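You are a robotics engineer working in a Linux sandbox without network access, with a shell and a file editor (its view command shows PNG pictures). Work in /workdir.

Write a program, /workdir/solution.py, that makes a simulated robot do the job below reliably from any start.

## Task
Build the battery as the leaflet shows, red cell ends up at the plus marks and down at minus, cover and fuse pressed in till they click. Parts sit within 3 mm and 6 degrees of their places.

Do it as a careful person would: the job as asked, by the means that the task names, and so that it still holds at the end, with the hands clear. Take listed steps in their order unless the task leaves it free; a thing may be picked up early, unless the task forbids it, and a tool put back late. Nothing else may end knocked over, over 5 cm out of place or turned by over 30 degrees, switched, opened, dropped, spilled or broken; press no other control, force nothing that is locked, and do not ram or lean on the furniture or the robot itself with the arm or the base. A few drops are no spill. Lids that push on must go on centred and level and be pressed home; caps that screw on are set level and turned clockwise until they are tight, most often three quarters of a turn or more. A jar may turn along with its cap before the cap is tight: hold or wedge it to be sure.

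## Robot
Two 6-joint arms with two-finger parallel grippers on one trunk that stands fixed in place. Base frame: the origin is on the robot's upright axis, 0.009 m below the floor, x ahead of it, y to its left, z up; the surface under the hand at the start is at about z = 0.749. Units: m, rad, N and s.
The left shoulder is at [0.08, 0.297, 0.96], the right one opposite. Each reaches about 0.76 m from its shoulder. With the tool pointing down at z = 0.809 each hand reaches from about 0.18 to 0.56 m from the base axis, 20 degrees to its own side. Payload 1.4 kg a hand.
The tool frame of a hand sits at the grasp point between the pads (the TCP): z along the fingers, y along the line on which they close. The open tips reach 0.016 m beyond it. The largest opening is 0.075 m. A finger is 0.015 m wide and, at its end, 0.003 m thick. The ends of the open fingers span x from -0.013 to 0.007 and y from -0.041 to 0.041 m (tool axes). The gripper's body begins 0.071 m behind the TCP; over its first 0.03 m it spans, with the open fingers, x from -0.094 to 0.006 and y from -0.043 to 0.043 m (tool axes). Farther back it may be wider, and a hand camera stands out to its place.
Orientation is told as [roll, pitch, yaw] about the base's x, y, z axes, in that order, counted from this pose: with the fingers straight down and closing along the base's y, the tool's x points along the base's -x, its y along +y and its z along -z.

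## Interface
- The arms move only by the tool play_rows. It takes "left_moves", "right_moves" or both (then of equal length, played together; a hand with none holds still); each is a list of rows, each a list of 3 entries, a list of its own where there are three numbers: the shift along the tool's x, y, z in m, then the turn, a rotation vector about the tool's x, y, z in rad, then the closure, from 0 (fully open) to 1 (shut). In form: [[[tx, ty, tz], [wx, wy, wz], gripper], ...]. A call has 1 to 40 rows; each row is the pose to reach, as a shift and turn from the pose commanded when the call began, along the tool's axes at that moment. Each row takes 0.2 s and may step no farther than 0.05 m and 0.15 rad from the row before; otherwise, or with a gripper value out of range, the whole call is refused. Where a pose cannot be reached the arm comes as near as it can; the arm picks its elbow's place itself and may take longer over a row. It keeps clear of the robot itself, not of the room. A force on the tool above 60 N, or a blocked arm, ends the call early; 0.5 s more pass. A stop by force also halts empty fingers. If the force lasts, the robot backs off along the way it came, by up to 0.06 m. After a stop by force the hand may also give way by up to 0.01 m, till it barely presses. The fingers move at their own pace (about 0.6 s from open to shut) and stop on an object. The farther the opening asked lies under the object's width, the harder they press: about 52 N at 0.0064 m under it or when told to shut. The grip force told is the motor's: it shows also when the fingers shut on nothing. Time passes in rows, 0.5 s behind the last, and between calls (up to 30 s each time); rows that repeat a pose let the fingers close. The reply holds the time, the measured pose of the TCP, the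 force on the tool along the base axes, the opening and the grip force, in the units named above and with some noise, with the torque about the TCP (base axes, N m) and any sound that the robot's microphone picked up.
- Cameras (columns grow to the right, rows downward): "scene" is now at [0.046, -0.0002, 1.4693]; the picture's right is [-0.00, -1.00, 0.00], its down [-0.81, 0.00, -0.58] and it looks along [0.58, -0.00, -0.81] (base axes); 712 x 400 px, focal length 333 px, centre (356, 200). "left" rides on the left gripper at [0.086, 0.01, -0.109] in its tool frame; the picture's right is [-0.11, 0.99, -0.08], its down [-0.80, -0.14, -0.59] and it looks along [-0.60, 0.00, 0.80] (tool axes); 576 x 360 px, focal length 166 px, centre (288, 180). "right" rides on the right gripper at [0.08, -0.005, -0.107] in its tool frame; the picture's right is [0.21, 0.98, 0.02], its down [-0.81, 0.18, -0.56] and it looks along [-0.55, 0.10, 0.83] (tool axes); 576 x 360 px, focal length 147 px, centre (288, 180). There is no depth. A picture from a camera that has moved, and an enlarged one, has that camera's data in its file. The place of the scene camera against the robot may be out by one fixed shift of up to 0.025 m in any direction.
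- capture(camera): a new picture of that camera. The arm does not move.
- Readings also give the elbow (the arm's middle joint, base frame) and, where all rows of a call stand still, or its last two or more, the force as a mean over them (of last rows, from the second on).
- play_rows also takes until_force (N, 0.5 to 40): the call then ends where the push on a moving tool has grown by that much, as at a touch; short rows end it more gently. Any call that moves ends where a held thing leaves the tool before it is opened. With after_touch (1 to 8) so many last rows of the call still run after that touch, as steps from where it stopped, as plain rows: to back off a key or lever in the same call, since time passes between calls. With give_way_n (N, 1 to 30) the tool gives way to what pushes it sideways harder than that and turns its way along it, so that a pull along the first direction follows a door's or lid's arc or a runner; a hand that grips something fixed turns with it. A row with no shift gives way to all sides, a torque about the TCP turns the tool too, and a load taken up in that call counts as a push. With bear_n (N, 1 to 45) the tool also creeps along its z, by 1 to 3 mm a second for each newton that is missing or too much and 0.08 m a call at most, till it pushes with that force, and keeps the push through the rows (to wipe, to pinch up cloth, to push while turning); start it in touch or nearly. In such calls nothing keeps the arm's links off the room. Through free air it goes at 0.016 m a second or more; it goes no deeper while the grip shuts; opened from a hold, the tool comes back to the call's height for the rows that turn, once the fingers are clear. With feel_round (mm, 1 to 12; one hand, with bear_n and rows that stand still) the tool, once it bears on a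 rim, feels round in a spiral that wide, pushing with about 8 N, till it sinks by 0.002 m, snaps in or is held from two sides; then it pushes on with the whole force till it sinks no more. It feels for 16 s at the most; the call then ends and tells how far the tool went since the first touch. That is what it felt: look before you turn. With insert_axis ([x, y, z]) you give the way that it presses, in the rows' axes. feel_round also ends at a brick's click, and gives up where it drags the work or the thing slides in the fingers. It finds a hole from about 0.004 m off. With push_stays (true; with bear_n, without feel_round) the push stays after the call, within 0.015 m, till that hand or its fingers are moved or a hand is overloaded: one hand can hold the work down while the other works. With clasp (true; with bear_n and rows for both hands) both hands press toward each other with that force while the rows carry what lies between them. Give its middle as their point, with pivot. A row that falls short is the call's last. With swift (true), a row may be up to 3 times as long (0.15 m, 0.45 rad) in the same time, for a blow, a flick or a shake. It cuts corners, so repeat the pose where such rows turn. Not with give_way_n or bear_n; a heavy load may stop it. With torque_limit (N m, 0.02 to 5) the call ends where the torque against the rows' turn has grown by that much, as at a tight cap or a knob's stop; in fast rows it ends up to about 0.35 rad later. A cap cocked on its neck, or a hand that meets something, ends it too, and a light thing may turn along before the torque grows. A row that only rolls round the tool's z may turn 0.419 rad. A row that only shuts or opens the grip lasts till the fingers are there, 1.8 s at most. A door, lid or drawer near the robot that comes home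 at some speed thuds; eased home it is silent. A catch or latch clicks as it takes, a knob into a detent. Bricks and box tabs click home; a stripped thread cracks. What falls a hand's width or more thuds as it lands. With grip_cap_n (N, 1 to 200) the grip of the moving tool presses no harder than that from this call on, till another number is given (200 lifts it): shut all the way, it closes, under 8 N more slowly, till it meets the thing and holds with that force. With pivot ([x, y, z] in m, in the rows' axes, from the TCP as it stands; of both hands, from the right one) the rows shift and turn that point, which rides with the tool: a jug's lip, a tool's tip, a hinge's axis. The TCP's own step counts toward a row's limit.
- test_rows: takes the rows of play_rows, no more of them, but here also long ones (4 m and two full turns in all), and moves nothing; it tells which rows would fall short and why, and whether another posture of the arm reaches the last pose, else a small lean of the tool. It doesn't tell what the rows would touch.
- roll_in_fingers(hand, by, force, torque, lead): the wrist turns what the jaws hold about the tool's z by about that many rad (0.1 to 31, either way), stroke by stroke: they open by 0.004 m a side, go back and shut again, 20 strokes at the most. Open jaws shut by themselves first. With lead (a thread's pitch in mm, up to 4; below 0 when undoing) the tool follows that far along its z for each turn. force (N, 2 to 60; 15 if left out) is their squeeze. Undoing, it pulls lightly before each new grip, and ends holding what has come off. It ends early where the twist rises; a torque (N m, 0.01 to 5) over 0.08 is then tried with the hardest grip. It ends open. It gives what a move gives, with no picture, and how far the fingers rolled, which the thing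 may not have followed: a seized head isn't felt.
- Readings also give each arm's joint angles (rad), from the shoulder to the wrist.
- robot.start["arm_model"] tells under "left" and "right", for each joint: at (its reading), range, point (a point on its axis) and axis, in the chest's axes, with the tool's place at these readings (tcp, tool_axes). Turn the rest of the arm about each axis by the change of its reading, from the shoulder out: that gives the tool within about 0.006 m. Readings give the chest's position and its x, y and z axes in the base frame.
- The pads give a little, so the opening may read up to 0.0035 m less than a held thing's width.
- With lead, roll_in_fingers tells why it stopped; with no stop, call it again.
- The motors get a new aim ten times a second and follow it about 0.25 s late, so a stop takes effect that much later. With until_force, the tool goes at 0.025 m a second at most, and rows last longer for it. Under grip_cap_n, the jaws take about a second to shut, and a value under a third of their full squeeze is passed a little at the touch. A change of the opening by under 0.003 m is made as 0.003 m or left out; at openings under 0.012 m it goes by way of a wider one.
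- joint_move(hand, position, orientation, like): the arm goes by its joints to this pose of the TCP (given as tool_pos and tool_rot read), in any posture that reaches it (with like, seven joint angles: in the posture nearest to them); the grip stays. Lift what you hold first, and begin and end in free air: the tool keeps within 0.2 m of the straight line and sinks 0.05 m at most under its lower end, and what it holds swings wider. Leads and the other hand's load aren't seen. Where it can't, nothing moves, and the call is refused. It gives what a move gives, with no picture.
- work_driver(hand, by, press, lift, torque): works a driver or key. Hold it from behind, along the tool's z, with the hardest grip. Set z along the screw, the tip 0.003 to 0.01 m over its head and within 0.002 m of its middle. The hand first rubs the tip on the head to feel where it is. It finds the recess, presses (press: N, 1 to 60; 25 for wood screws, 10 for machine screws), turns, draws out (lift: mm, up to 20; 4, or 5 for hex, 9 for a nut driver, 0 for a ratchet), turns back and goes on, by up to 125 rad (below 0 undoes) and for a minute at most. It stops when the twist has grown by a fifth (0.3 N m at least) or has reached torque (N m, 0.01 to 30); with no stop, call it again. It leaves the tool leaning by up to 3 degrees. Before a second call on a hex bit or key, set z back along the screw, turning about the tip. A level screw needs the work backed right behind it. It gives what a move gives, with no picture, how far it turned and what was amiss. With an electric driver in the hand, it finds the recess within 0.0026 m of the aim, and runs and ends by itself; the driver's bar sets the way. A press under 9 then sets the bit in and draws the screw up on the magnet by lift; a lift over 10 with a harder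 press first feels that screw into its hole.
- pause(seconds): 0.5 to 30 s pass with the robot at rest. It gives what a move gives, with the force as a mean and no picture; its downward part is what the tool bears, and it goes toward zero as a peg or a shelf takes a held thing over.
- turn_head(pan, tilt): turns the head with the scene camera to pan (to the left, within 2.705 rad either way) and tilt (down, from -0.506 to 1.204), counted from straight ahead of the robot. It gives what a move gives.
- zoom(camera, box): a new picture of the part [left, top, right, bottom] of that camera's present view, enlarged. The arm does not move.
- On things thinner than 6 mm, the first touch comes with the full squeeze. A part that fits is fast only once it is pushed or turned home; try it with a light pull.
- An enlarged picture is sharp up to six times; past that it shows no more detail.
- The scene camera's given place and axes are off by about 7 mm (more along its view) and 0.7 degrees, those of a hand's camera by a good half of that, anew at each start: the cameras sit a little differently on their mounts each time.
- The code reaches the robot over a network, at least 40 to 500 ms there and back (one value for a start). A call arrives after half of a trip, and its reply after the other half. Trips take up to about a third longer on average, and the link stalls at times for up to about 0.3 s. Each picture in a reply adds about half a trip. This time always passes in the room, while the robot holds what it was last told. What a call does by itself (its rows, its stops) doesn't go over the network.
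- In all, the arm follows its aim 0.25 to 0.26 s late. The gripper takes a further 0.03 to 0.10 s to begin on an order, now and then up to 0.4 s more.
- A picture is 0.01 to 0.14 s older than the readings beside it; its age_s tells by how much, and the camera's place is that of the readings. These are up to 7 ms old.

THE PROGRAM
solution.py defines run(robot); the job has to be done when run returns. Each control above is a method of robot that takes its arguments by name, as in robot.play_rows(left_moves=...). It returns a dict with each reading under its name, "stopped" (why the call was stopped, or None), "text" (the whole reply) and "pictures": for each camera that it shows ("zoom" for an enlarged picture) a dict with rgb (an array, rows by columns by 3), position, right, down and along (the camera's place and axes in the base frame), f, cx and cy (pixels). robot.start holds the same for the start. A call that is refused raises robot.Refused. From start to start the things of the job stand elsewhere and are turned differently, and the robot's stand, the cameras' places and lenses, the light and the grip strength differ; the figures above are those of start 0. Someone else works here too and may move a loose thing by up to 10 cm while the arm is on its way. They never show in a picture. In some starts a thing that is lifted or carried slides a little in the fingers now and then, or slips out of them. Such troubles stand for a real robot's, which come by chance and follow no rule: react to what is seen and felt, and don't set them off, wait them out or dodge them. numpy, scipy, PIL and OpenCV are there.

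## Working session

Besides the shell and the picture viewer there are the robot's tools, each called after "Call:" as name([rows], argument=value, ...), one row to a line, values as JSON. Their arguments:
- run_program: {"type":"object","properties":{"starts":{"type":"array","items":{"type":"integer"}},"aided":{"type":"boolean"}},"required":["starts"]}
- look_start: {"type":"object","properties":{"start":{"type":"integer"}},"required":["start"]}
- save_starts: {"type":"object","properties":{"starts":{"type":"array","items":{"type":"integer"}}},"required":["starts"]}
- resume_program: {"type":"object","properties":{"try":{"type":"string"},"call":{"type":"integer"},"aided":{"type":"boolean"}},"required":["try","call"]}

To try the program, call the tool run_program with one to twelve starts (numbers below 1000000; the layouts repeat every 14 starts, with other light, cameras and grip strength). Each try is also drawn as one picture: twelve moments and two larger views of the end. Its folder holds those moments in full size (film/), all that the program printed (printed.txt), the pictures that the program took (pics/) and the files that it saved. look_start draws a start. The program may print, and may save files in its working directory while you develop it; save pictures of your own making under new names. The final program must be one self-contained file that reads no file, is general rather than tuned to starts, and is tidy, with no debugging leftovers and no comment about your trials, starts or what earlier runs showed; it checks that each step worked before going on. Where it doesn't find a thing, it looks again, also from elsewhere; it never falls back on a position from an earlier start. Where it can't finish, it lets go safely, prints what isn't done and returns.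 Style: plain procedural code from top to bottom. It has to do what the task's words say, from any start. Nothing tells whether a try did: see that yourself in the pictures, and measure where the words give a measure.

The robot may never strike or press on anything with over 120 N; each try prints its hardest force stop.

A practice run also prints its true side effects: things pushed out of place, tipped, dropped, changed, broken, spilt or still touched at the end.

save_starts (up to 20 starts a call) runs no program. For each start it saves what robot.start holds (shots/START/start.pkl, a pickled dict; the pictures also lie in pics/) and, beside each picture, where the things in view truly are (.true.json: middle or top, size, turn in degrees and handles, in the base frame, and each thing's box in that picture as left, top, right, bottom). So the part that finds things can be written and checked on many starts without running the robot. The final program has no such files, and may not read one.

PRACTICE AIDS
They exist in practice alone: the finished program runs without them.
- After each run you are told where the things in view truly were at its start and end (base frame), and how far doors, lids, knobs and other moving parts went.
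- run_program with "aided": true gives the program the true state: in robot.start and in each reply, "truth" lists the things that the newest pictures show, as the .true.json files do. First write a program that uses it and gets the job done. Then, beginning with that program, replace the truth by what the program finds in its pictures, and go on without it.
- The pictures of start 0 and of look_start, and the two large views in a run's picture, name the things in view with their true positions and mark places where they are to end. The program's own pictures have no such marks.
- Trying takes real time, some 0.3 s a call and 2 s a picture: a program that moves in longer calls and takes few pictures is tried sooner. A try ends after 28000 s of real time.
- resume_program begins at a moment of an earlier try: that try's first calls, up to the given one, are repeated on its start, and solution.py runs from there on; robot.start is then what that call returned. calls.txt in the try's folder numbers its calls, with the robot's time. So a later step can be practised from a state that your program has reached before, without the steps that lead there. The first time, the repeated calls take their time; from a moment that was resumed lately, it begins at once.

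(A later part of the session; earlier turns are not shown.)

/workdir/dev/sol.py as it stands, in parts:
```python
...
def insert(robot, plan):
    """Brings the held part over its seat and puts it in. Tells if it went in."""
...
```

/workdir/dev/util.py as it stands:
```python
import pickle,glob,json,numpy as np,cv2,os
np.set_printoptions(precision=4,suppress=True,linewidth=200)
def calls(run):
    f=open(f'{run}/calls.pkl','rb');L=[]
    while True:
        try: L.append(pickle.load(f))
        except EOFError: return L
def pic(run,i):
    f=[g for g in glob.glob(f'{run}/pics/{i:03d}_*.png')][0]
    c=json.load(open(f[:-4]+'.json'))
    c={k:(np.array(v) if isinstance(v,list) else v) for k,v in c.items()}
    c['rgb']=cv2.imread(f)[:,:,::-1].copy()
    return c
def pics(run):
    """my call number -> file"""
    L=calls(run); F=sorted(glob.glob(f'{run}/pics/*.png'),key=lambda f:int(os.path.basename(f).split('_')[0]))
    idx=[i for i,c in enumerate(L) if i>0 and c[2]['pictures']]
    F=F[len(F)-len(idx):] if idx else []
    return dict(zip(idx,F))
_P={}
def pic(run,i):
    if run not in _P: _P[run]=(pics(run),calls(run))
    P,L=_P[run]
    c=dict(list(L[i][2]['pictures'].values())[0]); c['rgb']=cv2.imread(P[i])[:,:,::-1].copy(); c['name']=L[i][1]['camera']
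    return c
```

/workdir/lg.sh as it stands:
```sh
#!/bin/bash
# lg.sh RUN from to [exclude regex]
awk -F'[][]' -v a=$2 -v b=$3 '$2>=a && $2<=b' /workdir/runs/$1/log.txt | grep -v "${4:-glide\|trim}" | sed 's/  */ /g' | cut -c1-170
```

View /workdir/a.png

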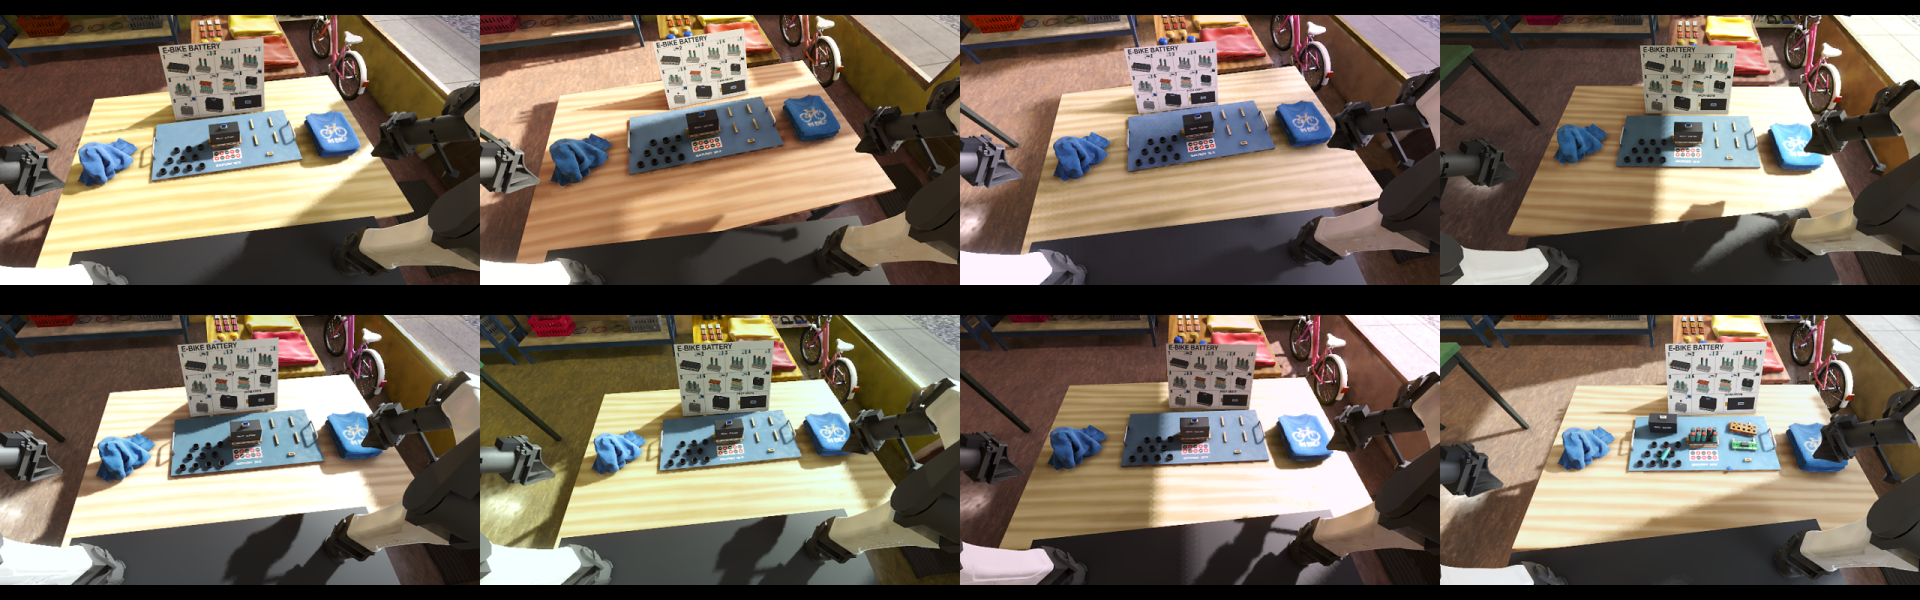

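Call:
run_program(starts=[141,142,143,146,147,148,152,153,144,149])

```text
start 141: the program ran to its end; ended at 1011 s after 580 calls; force stops 0; side effects: none; picture: runs/041_start141/film.png
truly, at the start (base frame, m): battery cell middle [0.453, 0.036, 0.781], turned -130.0 degrees; battery cell middle [0.449, 0.084, 0.781], turned 88.0 degrees; battery cell middle [0.431, 0.15, 0.781], turned 85.0 degrees; battery cell middle [0.441, 0.204, 0.781], turned 71.0 degrees; battery cell middle [0.484, -0.001, 0.781], turned -34.0 degrees; battery cell middle [0.492, 0.089, 0.781], turned -61.0 degrees; battery cell middle [0.485, 0.159, 0.781], turned 67.0 degrees; battery cell middle [0.53, 0.022, 0.781], turned -160.0 degrees; battery cell middle [0.534, 0.092, 0.781], turned 65.0 degrees; battery cell middle [0.53, 0.139, 0.781], turned 161.0 degrees; cell spacer middle [0.565, -0.222, 0.766], turned -85.0 degrees; contact board middle [0.658, -0.231, 0.761], turned -59.0 degrees; battery cover middle [0.626, 0.078, 0.775], turned 94.0 degrees; blade fuse middle [0.459, -0.202, 0.752], turned -109.0 degrees; blue t-shirt middle [0.495, 0.44, 0.77], its own corners (two of the hem, then the upper outer ends) [[0.419, 0.425, 0.74], [0.49, 0.442, 0.74], [0.555, 0.344, 0.74], [0.435, 0.51, 0.74]], the middle of its top edge [0.582, 0.424, 0.744], 20% lying open; battery base middle [0.568, -0.049, 0.762], turned -85.0 degrees
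truly, at the end (base frame, m): battery cell middle [0.59, -0.078, 0.785], turned 173.0 degrees; battery cell middle [0.592, -0.098, 0.785], turned 80.0 degrees; battery cell middle [0.569, -0.079, 0.785], turned 62.0 degrees; battery cell middle [0.571, -0.1, 0.785], turned 31.0 degrees; battery cell middle [0.586, -0.035, 0.785], turned -44.0 degrees; battery cell middle [0.565, -0.037, 0.785], turned -85.0 degrees; battery cell middle [0.567, -0.058, 0.785], turned 37.0 degrees; battery cell middle [0.585, -0.015, 0.785], turned -126.0 degrees; battery cell middle [0.588, -0.056, 0.785], turned 25.0 degrees; battery cell middle [0.564, -0.016, 0.785], turned 134.0 degrees; cell spacer middle [0.578, -0.057, 0.817], turned -85.0 degrees; contact board middle [0.709, -0.213, 0.755], turned -45.0 degrees; battery cover middle [0.636, 0.075, 0.775], turned 93.0 degrees; blade fuse middle [0.468, -0.205, 0.752], turned -109.0 degrees; blue t-shirt middle [0.495, 0.44, 0.77], its own corners (two of the hem, then the upper outer ends) [[0.419, 0.425, 0.74], [0.49, 0.442, 0.74], [0.555, 0.344, 0.74], [0.435, 0.51, 0.74]], the middle of its top edge [0.582, 0.424, 0.744], 20% lying open; folded blue t-shirt middle [0.576, -0.523, 0.79], turned -85.0 degrees
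real s 1264 cpu 190

start 142: the program ran to its end; ended at 1160 s after 653 calls; force stops 0; side effects: none; picture: runs/041_start142/film.png
truly, at the start (base frame, m): battery cell middle [0.461, -0.01, 0.779], turned -165.0 degrees; battery cell middle [0.444, 0.148, 0.779], turned 123.0 degrees; battery cell middle [0.451, 0.203, 0.779], turned 13.0 degrees; battery cell middle [0.478, 0.27, 0.779], turned 51.0 degrees; battery cell middle [0.482, 0.076, 0.779], turned 97.0 degrees; battery cell middle [0.505, 0.155, 0.779], turned -74.0 degrees; battery cell middle [0.506, 0.207, 0.779], turned -77.0 degrees; battery cell middle [0.524, 0.087, 0.779], turned 53.0 degrees; battery cell middle [0.538, 0.146, 0.779], turned -25.0 degrees; battery cell middle [0.552, 0.18, 0.779], turned -162.0 degrees; cell spacer middle [0.55, -0.216, 0.763], turned 89.0 degrees; contact board middle [0.644, -0.217, 0.759], turned -91.0 degrees; battery cover middle [0.682, 0.142, 0.785], turned 82.0 degrees; blade fuse middle [0.44, -0.246, 0.748], turned -80.0 degrees; battery base middle [0.573, -0.028, 0.759], turned -91.0 degrees; battery kit board middle [0.573, -0.034, 0.757], turned -91.0 degrees
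truly, at the end (base frame, m): battery cell middle [0.588, -0.013, 0.783], turned 179.0 degrees; battery cell middle [0.587, -0.082, 0.783], turned 79.0 degrees; battery cell middle [0.565, -0.058, 0.783], turned 12.0 degrees; battery cell middle [0.565, -0.035, 0.783], turned 22.0 degrees; battery cell middle [0.588, -0.035, 0.783], turned -147.0 degrees; battery cell middle [0.588, -0.058, 0.783], turned -106.0 degrees; battery cell middle [0.588, 0.01, 0.783], turned -6.0 degrees; battery cell middle [0.565, -0.012, 0.783], turned -39.0 degrees; battery cell middle [0.565, -0.081, 0.783], turned 124.0 degrees; cell spacer middle [0.576, -0.035, 0.819], turned 90.0 degrees; contact board middle [0.576, -0.036, 0.826], turned -90.0 degrees; battery cover middle [0.576, -0.035, 0.804], turned 90.0 degrees; blade fuse middle [0.576, -0.035, 0.848], turned 91.0 degrees; folded blue t-shirt middle [0.532, -0.501, 0.785], turned -91.0 degrees; folded blue t-shirt middle [0.533, -0.5, 0.763], turned -89.0 degrees; blue t-shirt middle [0.551, 0.465, 0.764], its own corners (two of the hem, then the upper outer ends) [[0.473, 0.458, 0.734], [0.545, 0.468, 0.734], [0.6, 0.363, 0.734], [0.498, 0.541, 0.734]], the middle of its top edge [0.635, 0.44, 0.738], 20% lying open
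real s 1498 cpu 85

start 143: the program ran to its end; ended at 1338 s after 730 calls; force stops 0; side effects: none; picture: runs/041_start143/film.png
truly, at the start (base frame, m): battery cell middle [0.412, -0.042, 0.789], turned -155.0 degrees; battery cell middle [0.447, 0.039, 0.789], turned -135.0 degrees; battery cell middle [0.434, 0.135, 0.789], turned -11.0 degrees; battery cell middle [0.453, 0.19, 0.789], turned 46.0 degrees; battery cell middle [0.496, -0.06, 0.789], turned -174.0 degrees; battery cell middle [0.49, 0.086, 0.789], turned -67.0 degrees; battery cell middle [0.48, 0.119, 0.789], turned -147.0 degrees; battery cell middle [0.512, -0.011, 0.789], turned -80.0 degrees; battery cell middle [0.533, 0.057, 0.789], turned -178.0 degrees; battery cell middle [0.537, 0.106, 0.789], turned -140.0 degrees; cell spacer middle [0.587, -0.264, 0.77], turned 31.0 degrees; contact board middle [0.479, -0.284, 0.77], turned 103.0 degrees; battery cover middle [0.59, 0.082, 0.783], turned 81.0 degrees; blade fuse middle [0.388, -0.263, 0.759], turned 101.0 degrees; folded blue t-shirt middle [0.462, -0.561, 0.796], turned -95.0 degrees; folded blue t-shirt middle [0.464, -0.56, 0.775], turned -94.0 degrees
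truly, at the end (base frame, m): battery cell middle [0.557, -0.08, 0.793], turned -175.0 degrees; battery cell middle [0.559, -0.058, 0.793], turned -108.0 degrees; battery cell middle [0.551, -0.145, 0.793], turned 0.0 degrees; battery cell middle [0.532, -0.099, 0.793], turned 5.0 degrees; battery cell middle [0.552, -0.124, 0.793], turned -147.0 degrees; battery cell middle [0.535, -0.078, 0.793], turned -86.0 degrees; battery cell middle [0.529, -0.143, 0.793], turned 131.0 degrees; battery cell middle [0.531, -0.121, 0.793], turned -142.0 degrees; battery cell middle [0.537, -0.056, 0.793], turned -176.0 degrees; cell spacer middle [0.544, -0.101, 0.827], turned 84.0 degrees; contact board middle [0.544, -0.101, 0.833], turned -96.0 degrees; battery cover middle [0.599, 0.081, 0.795], turned 81.0 degrees; blade fuse middle [0.392, -0.266, 0.759], turned 101.0 degrees; folded blue t-shirt middle [0.463, -0.561, 0.796], turned -95.0 degrees; folded blue t-shirt middle [0.464, -0.56, 0.775], turned -94.0 degrees; folded blue t-shirt middle [0.467, -0.568, 0.754], turned -97.0 degrees
real s 1760 cpu 417

start 146: the program ran to its end; ended at 1099 s after 689 calls; force stops 0; side effects: none; picture: runs/041_start146/film.png
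truly, at the start (base frame, m): battery cell middle [0.398, 0.033, 0.785], turned -56.0 degrees; battery cell middle [0.412, 0.123, 0.785], turned -4.0 degrees; battery cell middle [0.391, 0.159, 0.785], turned 98.0 degrees; battery cell middle [0.394, 0.247, 0.785], turned 154.0 degrees; battery cell middle [0.45, 0.047, 0.785], turned 83.0 degrees; battery cell middle [0.458, 0.15, 0.785], turned -13.0 degrees; battery cell middle [0.456, 0.202, 0.785], turned 122.0 degrees; battery cell middle [0.506, 0.074, 0.785], turned -57.0 degrees; battery cell middle [0.505, 0.126, 0.785], turned 51.0 degrees; battery cell middle [0.535, 0.158, 0.785], turned 97.0 degrees; cell spacer middle [0.608, -0.229, 0.769], turned -95.0 degrees; contact board middle [0.505, -0.227, 0.763], turned 134.0 degrees; battery cover middle [0.593, 0.184, 0.779], turned -62.0 degrees; blade fuse middle [0.412, -0.276, 0.755], turned 77.0 degrees; battery base middle [0.532, -0.028, 0.765], turned -88.0 degrees; battery kit board middle [0.532, -0.033, 0.764], turned -88.0 degrees
truly, at the end (base frame, m): battery cell middle [0.546, -0.013, 0.789], turned -86.0 degrees; battery cell middle [0.548, -0.081, 0.789], turned -35.0 degrees; battery cell middle [0.524, -0.058, 0.789], turned 71.0 degrees; battery cell middle [0.525, -0.081, 0.789], turned 6.0 degrees; battery cell middle [0.547, -0.058, 0.789], turned 38.0 degrees; battery cell middle [0.546, -0.035, 0.789], turned -72.0 degrees; battery cell middle [0.524, -0.036, 0.789], turned 152.0 degrees; battery cell middle [0.523, -0.013, 0.789], turned 38.0 degrees; battery cell middle [0.523, 0.009, 0.789], turned 82.0 degrees; cell spacer middle [0.535, -0.036, 0.825], turned -89.0 degrees; contact board middle [0.535, -0.036,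 0.832], turned -89.0 degrees; battery cover middle [0.535, -0.035, 0.81], turned -89.0 degrees; blade fuse middle [0.535, -0.036, 0.853], turned 91.0 degrees; blue t-shirt middle [0.49, 0.463, 0.771], its own corners (two of the hem, then the upper outer ends) [[0.412, 0.454, 0.741], [0.484, 0.466, 0.741], [0.544, 0.364, 0.741], [0.434, 0.537, 0.741]], the middle of its top edge [0.575, 0.442, 0.745], 20% lying open; folded blue t-shirt middle [0.51, -0.502, 0.791], turned -88.0 degrees; folded blue t-shirt middle [0.512, -0.501, 0.77], turned -87.0 degrees
real s 1409 cpu 94

start 147: the program ran to its end; ended at 1148 s after 683 calls; force stops 0; side effects: none; picture: runs/041_start147/film.png
truly, at the start (base frame, m): battery cell middle [0.416, 0.003, 0.788], turned 130.0 degrees; battery cell middle [0.429, 0.034, 0.788], turned -40.0 degrees; battery cell middle [0.394, 0.086, 0.788], turned -22.0 degrees; battery cell middle [0.391, 0.237, 0.776], turned -126.0 degrees; battery cell middle [0.461, 0.032, 0.788], turned -7.0 degrees; battery cell middle [0.436, 0.077, 0.788], turned -127.0 degrees; battery cell middle [0.468, 0.113, 0.788], turned 148.0 degrees; battery cell middle [0.487, 0.002, 0.788], turned -38.0 degrees; battery cell middle [0.506, 0.06, 0.788], turned -137.0 degrees; battery cell middle [0.503, 0.112, 0.788], turned -141.0 degrees; cell spacer middle [0.5, -0.279, 0.768], turned -179.0 degrees; contact board middle [0.61, -0.294, 0.766], turned 102.0 degrees; battery cover middle [0.586, 0.107, 0.782], turned -68.0 degrees; blade fuse middle [0.444, -0.224, 0.757], turned 100.0 degrees; blue t-shirt middle [0.482, 0.397, 0.774], its own corners (two of the hem, then the upper outer ends) [[0.405, 0.386, 0.744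], [0.476, 0.4, 0.744], [0.538, 0.299, 0.743], [0.424, 0.47, 0.743]], the middle of its top edge [0.568, 0.378, 0.747], 20% lying open; folded blue t-shirt middle [0.528, -0.567, 0.794], turned -87.0 degrees
truly, at the end (base frame, m): battery cell middle [0.552, -0.078, 0.792], turned 102.0 degrees; battery cell middle [0.53, -0.079, 0.792], turned -67.0 degrees; battery cell middle [0.554, -0.101, 0.792], turned 14.0 degrees; battery cell middle [0.529, -0.056, 0.792], turned -147.0 degrees; battery cell middle [0.533, -0.147, 0.792], turned -21.0 degrees; battery cell middle [0.551, -0.055, 0.792], turned -81.0 degrees; battery cell middle [0.532, -0.125, 0.792], turned -49.0 degrees; cell spacer middle [0.542, -0.101, 0.828], turned -87.0 degrees; contact board middle [0.541, -0.102, 0.834], turned -87.0 degrees; battery cover middle [0.542, -0.101, 0.813], turned 93.0 degrees; blade fuse middle [0.542, -0.101, 0.856], turned 91.0 degrees; blue t-shirt middle [0.482, 0.397, 0.774], its own corners (two of the hem, then the upper outer ends) [[0.405, 0.386, 0.744], [0.476, 0.4, 0.744], [0.538, 0.299, 0.743], [0.424, 0.47, 0.743]], the middle of its top edge [0.568, 0.378, 0.747], 20% lying open; folded blue t-shirt middle [0.528, -0.567, 0.794], turned -87.0 degrees; folded blue t-shirt middle [0.529, -0.566, 0.773], turned -86.0 degrees; folded blue t-shirt middle [0.533, -0.574, 0.752], turned -88.0 degrees
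real s 1476 cpu 88

start 148: the program ran to its end; ended at 1124 s after 676 calls; force stops 0; side effects: none; picture: runs/041_start148/film.png
truly, at the start (base frame, m): battery cell middle [0.38, -0.011, 0.781], turned -148.0 degrees; battery cell middle [0.403, 0.114, 0.781], turned 99.0 degrees; battery cell middle [0.404, 0.191, 0.781], turned 1.0 degrees; battery cell middle [0.41, 0.253, 0.781], turned -31.0 degrees; battery cell middle [0.465, -0.003, 0.781], turned 34.0 degrees; battery cell middle [0.446, 0.163, 0.781], turned 95.0 degrees; battery cell middle [0.45, 0.217, 0.781], turned -68.0 degrees; battery cell middle [0.495, 0.061, 0.781], turned -156.0 degrees; battery cell middle [0.496, 0.113, 0.781], turned 176.0 degrees; battery cell middle [0.486, 0.185, 0.781], turned 111.0 degrees; cell spacer middle [0.508, -0.229, 0.765], turned 90.0 degrees; contact board middle [0.597, -0.232, 0.761], turned 85.0 degrees; battery cover middle [0.599, 0.188, 0.775], turned 177.0 degrees; blade fuse middle [0.383, -0.293, 0.75], turned -67.0 degrees; folded blue t-shirt middle [0.475, -0.514, 0.787], turned -91.0 degrees; folded blue t-shirt middle [0.476, -0.514, 0.766], turned -89.0 degrees
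truly, at the end (base frame, m): battery cell middle [0.538, -0.028, 0.785], turned -165.0 degrees; battery cell middle [0.538, -0.006, 0.785], turned 112.0 degrees; battery cell middle [0.515, -0.073, 0.785], turned 8.0 degrees; battery cell middle [0.514, -0.096, 0.785], turned -42.0 degrees; battery cell middle [0.538, -0.074, 0.785], turned -12.0 degrees; battery cell middle [0.515, -0.028, 0.785], turned 82.0 degrees; battery cell middle [0.515, -0.051, 0.785], turned -101.0 degrees; battery cell middle [0.537, -0.096, 0.785], turned -110.0 degrees; battery cell middle [0.516, -0.005, 0.785], turned 97.0 degrees; cell spacer middle [0.526, -0.051, 0.82], turned 89.0 degrees; contact board middle [0.527, -0.051, 0.827], turned 89.0 degrees; battery cover middle [0.526, -0.051, 0.806], turned 89.0 degrees; blade fuse middle [0.526, -0.05, 0.849], turned 89.0 degrees; folded blue t-shirt middle [0.475, -0.514, 0.787], turned -91.0 degrees; folded blue t-shirt middle [0.476, -0.514, 0.766], turned -89.0 degrees; blue t-shirt middle [0.495, 0.451, 0.766], its own corners (two of the hem, then the upper outer ends) [[0.417, 0.445, 0.736], [0.49, 0.454, 0.736], [0.545, 0.349, 0.736], [0.442, 0.527, 0.736]], the middle of its top edge [0.58, 0.426, 0.74], 20% lying open
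real s 1427 cpu 87

start 152: the program ran to its end; ended at 1032 s after 652 calls; force stops 0; side effects: none; picture: runs/041_start152/film.png
truly, at the start (base frame, m): battery cell middle [0.436, -0.081, 0.787], turned -120.0 degrees; battery cell middle [0.434, -0.013, 0.787], turned 128.0 degrees; battery cell middle [0.451, 0.056, 0.787], turned -139.0 degrees; battery cell middle [0.446, 0.15, 0.787], turned -172.0 degrees; battery cell middle [0.473, -0.064, 0.787], turned 148.0 degrees; battery cell middle [0.487, 0.053, 0.787], turned 127.0 degrees; battery cell middle [0.493, 0.101, 0.787], turned 83.0 degrees; battery cell middle [0.516, -0.068, 0.787], turned -119.0 degrees; battery cell middle [0.538, -0.003, 0.787], turned -161.0 degrees; battery cell middle [0.573, 0.047, 0.787], turned -104.0 degrees; cell spacer middle [0.588, -0.355, 0.771], turned -111.0 degrees; contact board middle [0.5, -0.336, 0.767], turned -100.0 degrees; battery cover middle [0.631, 0.001, 0.793], turned 82.0 degrees; blade fuse middle [0.401, -0.251, 0.756], turned -150.0 degrees; battery base middle [0.546, -0.157, 0.767], turned -95.0 degrees; blue t-shirt middle [0.564, 0.336, 0.773], its own corners (two of the hem, then the upper outer ends) [[0.486, 0.336, 0.743], [0.559, 0.34, 0.743], [0.605, 0.231, 0.743], [0.517, 0.416, 0.743]], the middle of its top edge [0.646, 0.305, 0.747], 20% lying open
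truly, at the end (base frame, m): battery cell middle [0.571, -0.145, 0.791], turned -125.0 degrees; battery cell middle [0.573, -0.123, 0.791], turned 153.0 degrees; battery cell middle [0.544, -0.188, 0.791], turned -174.0 degrees; battery cell middle [0.542, -0.21, 0.791], turned 151.0 degrees; battery cell middle [0.55, -0.12, 0.791], turned 141.0 degrees; battery cell middle [0.548, -0.143, 0.791], turned 123.0 degrees; battery cell middle [0.566, -0.19, 0.791], turned 19.0 degrees; battery cell middle [0.569, -0.168, 0.791], turned -79.0 degrees; cell spacer middle [0.557, -0.166, 0.826], turned -96.0 degrees; contact board middle [0.557, -0.166, 0.833], turned -96.0 degrees; battery cover middle [0.557, -0.166, 0.812], turned 84.0 degrees; blade fuse middle [0.557, -0.167, 0.854], turned 84.0 degrees; folded blue t-shirt middle [0.468, -0.624, 0.793], turned -95.0 degrees; folded blue t-shirt middle [0.469, -0.624, 0.772], turned -94.0 degrees; folded blue t-shirt middle [0.472, -0.632, 0.751], turned -97.0 degrees; blue t-shirt middle [0.564, 0.336, 0.773], its own corners (two of the hem, then the upper outer ends) [[0.486, 0.336, 0.743], [0.559, 0.34, 0.743], [0.605, 0.231, 0.743], [0.517, 0.416, 0.743]], the middle of its top edge [0.646, 0.305, 0.747], 20% lying open
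real s 1381 cpu 93

start 153: the program ran to its end; ended at 1127 s after 714 calls; force stops 0; side effects: none; picture: runs/041_start153/film.png
truly, at the start (base frame, m): battery cell middle [0.367, 0.041, 0.755], turned -97.0 degrees; battery cell middle [0.43, 0.094, 0.791], turned 126.0 degrees; battery cell middle [0.446, 0.164, 0.791], turned -47.0 degrees; battery cell middle [0.482, 0.247, 0.791], turned 4.0 degrees; battery cell middle [0.443, 0.037, 0.791], turned 35.0 degrees; battery cell middle [0.49, 0.137, 0.791], turned 61.0 degrees; battery cell middle [0.492, 0.187, 0.791], turned 105.0 degrees; battery cell middle [0.52, 0.037, 0.791], turned -6.0 degrees; battery cell middle [0.534, 0.11, 0.791], turned -148.0 degrees; battery cell middle [0.536, 0.16, 0.791], turned 3.0 degrees; cell spacer middle [0.523, -0.197, 0.774], turned 70.0 degrees; contact board middle [0.615, -0.225, 0.772], turned 88.0 degrees; battery cover middle [0.626, 0.14, 0.785], turned 4.0 degrees; blade fuse middle [0.437, -0.257, 0.761], turned -73.0 degrees; battery base middle [0.551, -0.041, 0.772], turned -92.0 degrees; battery kit board middle [0.551, -0.046, 0.77], turned -92.0 degrees
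truly, at the end (base frame, m): battery cell middle [0.542, -0.094, 0.795], turned 42.0 degrees; battery cell middle [0.568, -0.007, 0.795], turned 139.0 degrees; battery cell middle [0.543, -0.072, 0.795], turned -63.0 degrees; battery cell middle [0.544, -0.05, 0.795], turned -29.0 degrees; battery cell middle [0.567, -0.028, 0.795], turned 32.0 degrees; battery cell middle [0.564, -0.095, 0.795], turned -2.0 degrees; battery cell middle [0.565, -0.073, 0.795], turned 87.0 degrees; battery cell middle [0.545, -0.028, 0.795], turned -168.0 degrees; battery cell middle [0.545, -0.006, 0.795], turned 16.0 degrees; cell spacer middle [0.555, -0.05, 0.83], turned 88.0 degrees; contact board middle [0.555, -0.05, 0.836], turned 88.0 degrees; battery cover middle [0.555, -0.05, 0.815], turned -92.0 degrees; blade fuse middle [0.555, -0.05, 0.857], turned 88.0 degrees; folded blue t-shirt middle [0.498, -0.512, 0.798], turned -92.0 degrees; folded blue t-shirt middle [0.499, -0.512, 0.777], turned -91.0 degrees; folded blue t-shirt middle [0.503, -0.519, 0.756], turned -93.0 degrees
real s 1440 cpu 121

start 144: the program ran to its end; ended at 1165 s after 721 calls; force stops 0; side effects: none; picture: runs/041_start144/film.png
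truly, at the start (base frame, m): battery cell middle [0.441, 0.034, 0.783], turned -91.0 degrees; battery cell middle [0.442, 0.149, 0.783], turned 138.0 degrees; battery cell middle [0.426, 0.224, 0.783], turned -42.0 degrees; battery cell middle [0.456, 0.266, 0.783], turned 61.0 degrees; battery cell middle [0.488, 0.039, 0.783], turned 176.0 degrees; battery cell middle [0.487, 0.177, 0.783], turned 145.0 degrees; battery cell middle [0.466, 0.214, 0.783], turned -11.0 degrees; battery cell middle [0.537, 0.102, 0.783], turned 132.0 degrees; battery cell middle [0.535, 0.154, 0.783], turned -78.0 degrees; battery cell middle [0.532, 0.205, 0.783], turned 164.0 degrees; cell spacer middle [0.538, -0.198, 0.767], turned 84.0 degrees; contact board middle [0.623, -0.186, 0.764], turned 102.0 degrees; battery cover middle [0.648, 0.176, 0.777], turned 11.0 degrees; blade fuse middle [0.416, -0.183, 0.747], turned -84.0 degrees; folded blue t-shirt middle [0.549, -0.474, 0.789], turned -87.0 degrees; folded blue t-shirt middle [0.55, -0.473, 0.768], turned -86.0 degrees
truly, at the end (base frame, m): battery cell middle [0.557, 0.038, 0.787], turned -73.0 degrees; battery cell middle [0.579, 0.039, 0.787], turned 155.0 degrees; battery cell middle [0.56, -0.03, 0.787], turned -38.0 degrees; battery cell middle [0.561, -0.053, 0.787], turned 63.0 degrees; battery cell middle [0.583, -0.029, 0.787], turned 179.0 degrees; battery cell middle [0.582, -0.006, 0.787], turned 90.0 degrees; battery cell middle [0.559, -0.007, 0.787], turned -21.0 degrees; battery cell middle [0.558, 0.015, 0.787], turned -91.0 degrees; battery cell middle [0.581, 0.016, 0.787], turned 134.0 degrees; cell spacer middle [0.57, -0.007, 0.823], turned 93.0 degrees; contact board middle [0.57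, -0.007, 0.83], turned -87.0 degrees; battery cover middle [0.57, -0.007, 0.808], turned -87.0 degrees; blade fuse middle [0.57, -0.006, 0.851], turned 92.0 degrees; blue t-shirt middle [0.515, 0.491, 0.769], its own corners (two of the hem, then the upper outer ends) [[0.438, 0.481, 0.739], [0.509, 0.494, 0.739], [0.57, 0.392, 0.739], [0.458, 0.564, 0.739]], the middle of its top edge [0.601, 0.471, 0.743], 20% lying open; folded blue t-shirt middle [0.549, -0.474, 0.789], turned -87.0 degrees; folded blue t-shirt middle [0.55, -0.473, 0.768], turned -86.0 degrees
real s 1491 cpu 98

start 149: the program ran to its end; ended at 984 s after 670 calls; force stops 0; side effects: none; picture: runs/041_start149/film.png
truly, at the start (base frame, m): battery cell middle [0.428, -0.014, 0.791], turned 145.0 degrees; battery cell middle [0.429, 0.058, 0.791], turned -160.0 degrees; battery cell middle [0.445, 0.157, 0.791], turned -125.0 degrees; battery cell middle [0.432, 0.189, 0.791], turned 80.0 degrees; battery cell middle [0.485, 0.048, 0.791], turned 112.0 degrees; battery cell middle [0.468, 0.096, 0.791], turned -22.0 degrees; battery cell middle [0.486, 0.171, 0.791], turned -93.0 degrees; battery cell middle [0.505, 0.01, 0.791], turned 50.0 degrees; battery cell middle [0.534, 0.068, 0.791], turned 111.0 degrees; battery cell middle [0.547, 0.097, 0.791], turned -2.0 degrees; cell spacer middle [0.497, -0.271, 0.775], turned 83.0 degrees; contact board middle [0.599, -0.293, 0.771], turned 129.0 degrees; battery cover middle [0.643, 0.032, 0.785], turned 101.0 degrees; blade fuse middle [0.398, -0.336, 0.76], turned 143.0 degrees; battery base middle [0.539, -0.088, 0.771], turned -97.0 degrees; battery kit board middle [0.538, -0.093, 0.769], turned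 -97.0 degrees
truly, at the end (base frame, m): battery cell middle [0.556, -0.076, 0.795], turned 122.0 degrees; battery cell middle [0.559, -0.053, 0.795], turned -137.0 degrees; battery cell middle [0.533, -0.073, 0.795], turned -143.0 degrees; battery cell middle [0.531, -0.095, 0.795], turned 90.0 degrees; battery cell middle [0.548, -0.144, 0.795], turned 0.0 degrees; battery cell middle [0.536, -0.05, 0.795], turned -130.0 degrees; battery cell middle [0.553, -0.098, 0.795], turned 87.0 degrees; battery cell middle [0.528, -0.118, 0.795], turned 107.0 degrees; battery cell middle [0.525, -0.141, 0.795], turned -38.0 degrees; cell spacer middle [0.542, -0.097, 0.83], turned 83.0 degrees; contact board middle [0.542, -0.097, 0.837], turned -97.0 degrees; battery cover middle [0.542, -0.097, 0.816], turned 83.0 degrees; blade fuse middle [0.542, -0.096, 0.859], turned 83.0 degrees; folded blue t-shirt middle [0.449, -0.554, 0.797], turned -96.0 degrees; folded blue t-shirt middle [0.45, -0.553, 0.776], turned -95.0 degrees; folded blue t-shirt middle [0.453, -0.561, 0.755], turned -98.0 degrees
real s 1269 cpu 85
```

```bash
cd /workdir; grep -n "STATE 11" runs/041_start141/log.txt | head -1;  grep -n "STATE 12" runs/041_start143/log.txt | head -1; grep "found\|lost\|BOARD" runs/041_start141/log.txt | grep -v cell | cut -c1-150; awk '/STATE 11/{f=1} f' runs/041_start141/log.txt | grep -v "glide\|trim\|slide" | sed 's/  */ /g' | cut -c1-170 | head -70
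```

```text
447:[451] STATE 11
498:[503] STATE 12
[9] found spacer [ -19. -175.   12.] [-0.  0.  1.] 181 0 0.33
[9] found contact board [  78. -194.    5.] [0.  0.1 1. ] 225 2 0.2
[48] found cover [ 69. 133.  26.] [1.   0.05 0.  ] 262 2 0.9
[48] found fuse [-132. -143.    2.] [-0.94  0.35  0.  ] 125 12 0.28
[68] BOARD [-3.1  1.4  0. ] [ 0.   0.  -0.1]
[478] lost contact board [-2.  3. 77.]
[580] BOARD [ 8.8 -3.   0. ] [ 0.   0.  -0.1]
[451] STATE 11
[454] PLAN contact board right 2.8 True 0 9 0.015 [ 80. -195. -1.] [ 0. 0. 72.]
[457] fit contact board s143/145 s113/115 r133/153 r0/0 moved [ 0.5 -0.3 -0.8] [ 0.1 -0.8 -0.1] [ -5. 16. 4. -21. 1. -2.]
[460] at grasp [-0.4 1.2 -1.1]
[461] gripped 0.0144 0.0152 [-0.6 1.2 -1.2]
[463] TEXT stopped in row 6 (right hand): the held thing left the tool; the commanded pose is now the measured one
[463] A move was stopped: stopped in row 6 (right hand): the held thing left the tool; the commanded pose is now the measured one
[465] let go False 0.0
[472] fit contact board s44/232 s246/312 l40/227 l281/341 r25/208 r170/235 moved [-3.3 -0.2 1.5] [ 2. -0.7 0.6] [-1. 0. 4. -3. -0. -3.]
[472] guesses [-0.76 -0.52 -0.52 -0.52]
[472] fit contact board s43/220 s247/312 l42/213 l272/329 r47/225 r175/239 moved [-2.9 0.9 -4.4] [-0.6 0.2 -0.7] [-1. 1. 4. -3. -1. -4.]
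[472] The contact board is not in its seat.
[475] fit spacer s55/55 s168/234 l50/57 l238/284 r64/64 r105/170 moved [-0.4 -0.2 0.7] [-0. -0.2 -0.3] [-2. -2. 3. -1. -0. -5.]
[475] SEATED spacer [-0.4 -0.2 0.7] [-0.2 0. ]
[475] STATE 11
[478] lost contact board [-2. 3. 77.]
[500] STATE 11
[525] STATE 11
[550] STATE built
[580] board 0.8054968287526427
[580] BOARD [ 8.8 -3. 0. ] [ 0. 0. -0.1]
[580] Not done: 1 x contact board to be built in; 1 x cover to be built in; 1 x fuse to be built in.
```

```bash
cd /workdir && awk '/STATE 12/{f=1} f' runs/041_start143/log.txt | grep -v "glide\|trim\|slide" | sed 's/  */ /g' | cut -c1-170 | head -70
```

```text
[503] STATE 12
[506] PLAN cover left 13.2 False 0 25 0.026 [ -5. 187. 26.] [ 75. 220. 27.]
[509] fit cover s89/128 s79/99 l104/130 l5/8 moved [-0.4 0.2 -0.3] [-0. -0.7 -0.1] [ 1. -0. -0. 6. 3. -0.]
[516] at grasp [0.1 2.4 3.8]
[517] gripped 0.0 0.026 [-0.1 2.6 3.8]
[517] The cover was not gripped.
[521] STATE 12
[524] lost cover [ 26. 188. 27.]
[541] found cover [ 51. -458. 15.] [-0.97 0.24 0.01] 160 71 1.16
[542] PLAN cover right 12.7 False 0 35 0.069 [ 86. -463. 14.] [-117. -62. 27.]
[545] fit cover s64/234 s0/0 r30/144 r0/0 moved [ 1.6 -1.1 0.1] [ 0.1 2. -0.2] [-2. -2. -3. -0. 8. 2.]
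[545] fit cover r33/144 r0/0 moved [-0.6 0.3 -0. ] [-0.2 0.6 -0. ] [-2. -4. -2. 7. 10. -4.]
[545] The cover is not where it was.
[546] STATE 12
[566] found cover [ 50. -412. 23.] [ 0. -0.01 1. ] 140 49 1.03
[567] PLAN cover right 3.1 True 0 2 0.053 [ 50. -411. -12.] [ 0. 0. 18.]
[570] fit cover s42/220 s8/8 r27/207 r0/0 moved [ 2.7 -4.7 0.2] [0.6 0.6 1.1] [-5. 4. 12. 15. 12. -6.]
[570] fit cover r25/208 r0/0 moved [-0.7 1.2 0.1] [-0.3 -0.1 -0.6] [-4. 7. 18. 21. 13. -6.]
[570] The cover is not where it was.
[574] fit contact board s202/227 s226/296 l129/210 l298/359 r167/218 r209/276 moved [ 0.2 0.1 -0. ] [ 0.2 1.7 -0.1] [ 4. -0. 9. -10. 1. -1.]
[574] SEATED contact board [ 0.2 0.1 -0. ] [ 1.7 -0.2]
[574] STATE 12
[594] found cover [ 51. -457. 15.] [-0.97 0.25 0.01] 167 64 1.21
[595] PLAN cover right 12.9 False 0 34 0.069 [ 85. -463. 14.] [-117. -62. 27.]
[598] fit cover s62/236 s0/0 r32/152 r0/0 moved [ 2.2 -1.7 0.1] [-0. 2.3 -1.4] [-4. 1. 2. -2. 7. 10.]
[598] fit cover r34/152 r0/0 moved [-0.3 -1.1 0.1] [-1.4 -0.3 -1.4] [-4. 1. 2. 1. 13. 3.]
[598] The cover is not where it was.
[599] STATE 12
[619] found cover [ 49. -452. 15.] [-0.96 0.27 0. ] 176 57 1.11
[620] PLAN cover right 13.1 False 0 36 0.069 [ 83. -459. 14.] [-117. -62. 27.]
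[623] fit cover s54/231 s0/0 r33/145 r0/0 moved [ 0.7 1.2 -0.1] [-1. 0.4 1.5] [ 4. -1. -4. -2. -9. -2.]
[623] fit cover r31/144 r0/0 moved [-0. 0.2 0.1] [ 0.7 -0.8 0.2] [ 1. 3. -2. -9. -8. 3.]
[623] The cover is not where it was.
[624] STATE 12
[644] found cover [ 50. -455. 15.] [-0.96 0.27 0. ] 169 63 1.13
[645] PLAN cover right 13.2 False 0 33 0.069 [ 84. -461. 14.] [-117. -62. 27.]
[648] fit cover s60/235 s0/0 r34/117 r0/0 moved [ 2.9 -3.3 0.2] [-0.2 2. -0.9] [-8. 2. -2. -9. 8. 20.]
[648] fit cover r27/117 r0/0 moved [-0.6 0.4 0. ] [-1. 0.4 -0.6] [-7. 0. 2. 4. 12. 13.]
[648] The cover is not where it was.
[649] STATE 12
[666] found cover [-64. 23. 59.] [-0.99 -0.17 -0.01] 234 173 0.62
[666] STATE 12
[669] lost cover [-63. 23. 59.]
[686] found cover [ 21. -392. 23.] [0.01 0. 1. ] 138 49 0.24
[687] PLAN cover right 3.1 True 0 3 0.053 [ 20. -392. -12.] [ 0. 0. 18.]
[690] fit cover s63/226 s12/12 r59/208 r0/0 moved [-2.8 -1.1 -0.2] [1. 0.3 0.4] [ 3. -12. -7. 25. -1. -9.]
[690] fit cover r61/209 r0/0 moved [ 0.6 -1.6 -0.1] [-0.2 0.5 0.7] [ 5. -10. -9. 16. -5. -7.]
[699] at grasp [ -0.6 -0.3 -15.3]
[699] The cover was not gripped.
[706] fit contact board s203/226 s225/296 l114/214 l300/363 r166/216 r201/270 moved [ 0.3 0. -0.1] [ 0.1 1.7 -0.2] [ 6. 1. 8. -11. 1. 1.]
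[706] SEATED contact board [ 0.3 0. -0.1] [ 1.7 -0.2]
[706] STATE built
[709] lost cover [ 18. -392. 23.]
[730] board 0.83991683991684
[730] BOARD [ 3.3 -3. 0. ] [ 0. 0. -0.1]
[730] Not done: 1 x cover to be built in; 1 x fuse to be built in.
```

```bash
cd /workdir && cat > /tmp/v.py <<'E'
import sys; sys.path.insert(0,'/workdir/dev')
from util import *
import cv2,numpy as np
rows=[]
for a in sys.argv[1:]:
    run,ns=a.split(':')
    ims=[]
    for n in ns.split(','):
        im=cv2.imread(f'/workdir/runs/{run}/fit{int(n[1:]):03d}.jpg') if n[0]=='f' else pic('/workdir/runs/'+run,int(n))['rgb'][:,:,::-1]
        ims.append(np.pad(im,((0,400-im.shape[0]),(0,0),(0,0))))
    rows.append(np.hstack(ims))
W=max(i.shape[1] for i in rows)
cv2.imwrite('/workdir/a.png',np.vstack([np.pad(i,((0,0),(0,W-i.shape[1]),(0,0))) for i in rows]))
E
cp /tmp/v.py v.py; python3 v.py 041_start141:454,478 041_start143:f509 041_start143:505,523
```

```text
(no output)
```

View /workdir/a.png

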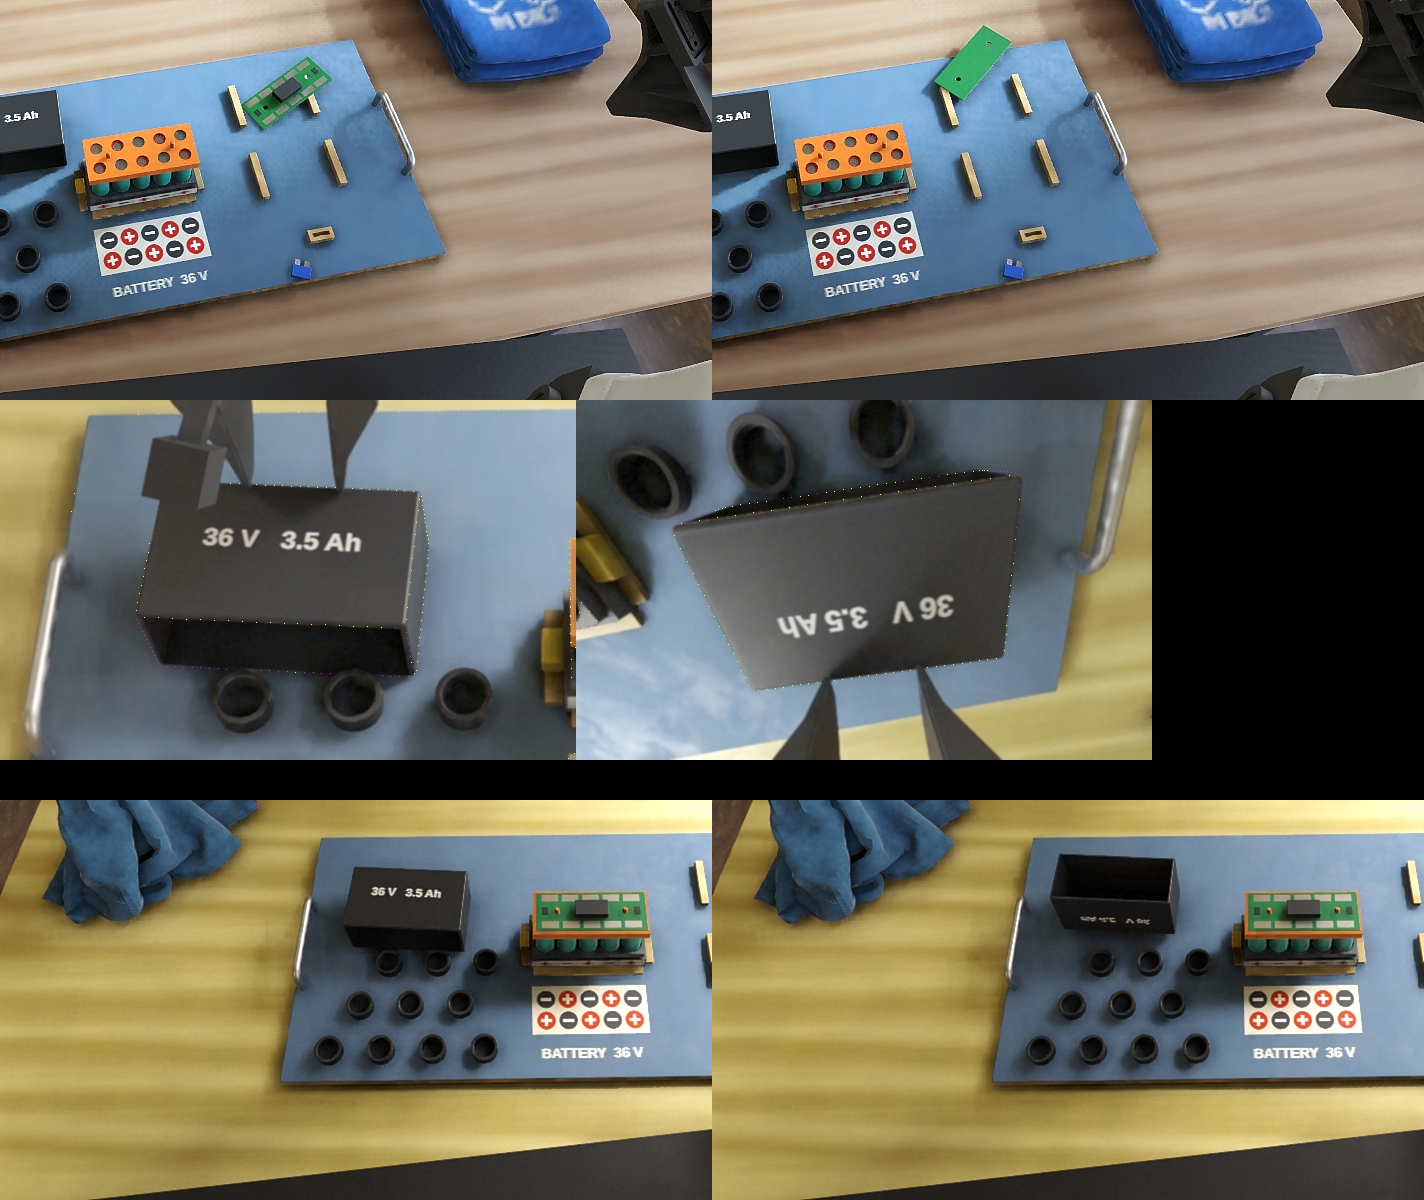

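```bash
cd /workdir && ./lg.sh 041_start143 506 521 zzzz; ./lg.sh 041_start141 457 465 zzzz; for f in runs/0{27,28,29,30,36,41}_start*/log.txt; do awk -v f=$f '/PLAN/{p=$3" "$4} /gripped 0/{g=$1} /TEXT.*left the tool/{print f,p,g,$1,$5,$6}' $f; done
```

```text
[506] PLAN cover left 13.2 False 0 25 0.026 [ -5. 187. 26.] [ 75. 220. 27.]
[507] glide left [-5. 1. 11. 2. 2. 1.] [-4.3 -0.7 -2.5] [-1. 1. 1. -1. -1. -1.] [0.2 0.6 2.1] 0.0396
[509] fit cover s89/128 s79/99 l104/130 l5/8 moved [-0.4 0.2 -0.3] [-0. -0.7 -0.1] [ 1. -0. -0. 6. 3. -0.]
[510] glide left [ 1. -36. -22. 68. 3. 2.] [-4.3 2.1 23.1] [ 1. 1. 1. -1. -1. 0.] [ 3.4 -2.5 16.3] 0.0394
[510] trim left 14.9 [-54.5 -0. -0. ] [-442.3 1022.2 925.7 1205.5 22.5 -302.4]
[511] trim left 13.56 [-49.6 -0. -0. ] [-443.2 1018.7 922.4 1203.7 23. -302.3]
[512] trim left 6.42 [-23.4 5.6 -0. ] [-443.2 1015.1 924.4 1175.8 13.8 -301.1]
[513] trim left 2.01 [-7.2 0. -0. ] [-444.3 1018. 918.2 1164.6 13.4 -302.2]
[514] trim left 2.09 [-6.5 6. -0. ] [-444.1 1017.1 919.2 1163.1 11. -301.9]
[515] trim left 1.8 [-6.2 0. -0. ] [-444.3 1016.7 919.9 1162.2 12.9 -302.1]
[516] glide left [ 0. 14. -11. -2. -8. 1.] [ 1.8 0.7 -4.2] [0. 1. 0. 0. 0. 0.] [-0.5 0.1 0.5] 0.0396
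[516] at grasp [0.1 2.4 3.8]
[517] gripped 0.0 0.026 [-0.1 2.6 3.8]
[517] The cover was not gripped.
[520] glide left [ 0. 1. -11. 8. -2. -1.] [ 1. -0.1 2.3] [ 0. -1. -1. 1. 0. 0.] [ 0.7 0.7 -1.5] 0.04
[521] glide left [-3. 4. -1. -3. 1. -4.] [ 1.3 -0.2 -0.5] [ 1. -1. 1. -1. 1. 1.] [2.1 2.2 1.1] 0.04
[521] STATE 12
[457] fit contact board s143/145 s113/115 r133/153 r0/0 moved [ 0.5 -0.3 -0.8] [ 0.1 -0.8 -0.1] [ -5. 16. 4. -21. 1. -2.]
[458] glide right [-5. 3. -0. 6. 3. -1.] [-1.6 -2.7 -0.9] [-1. 1. 1. -1. 1. -1.] [-0.1 1.1 1.9] 0.0289
[458] trim right 4.95 [-16.1 -13.8 0. ] [ 86.3 784.1 1546.9 797.2 111.2 1047.8]
[459] trim right 0.84 [ 3.1 0. -0. ] [ 87.2 782.6 1547.2 777.9 97. 1048.5]
[460] glide right [ 1. -3. -0. -0. 3. 0.] [0.5 0.2 1. ] [0. 1. 0. 0. 0. 0.] [-0.7 0. 0.7] 0.0289
[460] at grasp [-0.4 1.2 -1.1]
[461] gripped 0.0144 0.0152 [-0.6 1.2 -1.2]
[462] glide right [-2. -7. 11. -6. -0. -2.] [-1.2 -0.8 0.5] [ 0. -1. -1. 1. 0. 0.] [-0.5 0.7 -2. ] 0.0144
[463] TEXT stopped in row 6 (right hand): the held thing left the tool; the commanded pose is now the measured one
[463] A move was stopped: stopped in row 6 (right hand): the held thing left the tool; the commanded pose is now the measured one
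[465] let go False 0.0
runs/027_start1/log.txt cell right [123] [124] row 8
runs/028_start4/log.txt cell left [418] [419] row 8
runs/029_start106/log.txt cell left [399] [400] row 8
runs/036_start138/log.txt cell right [243] [245] row 7
runs/041_start141/log.txt contact board [461] [463] row 6
runs/041_start146/log.txt cell left [297] [298] row 8
```

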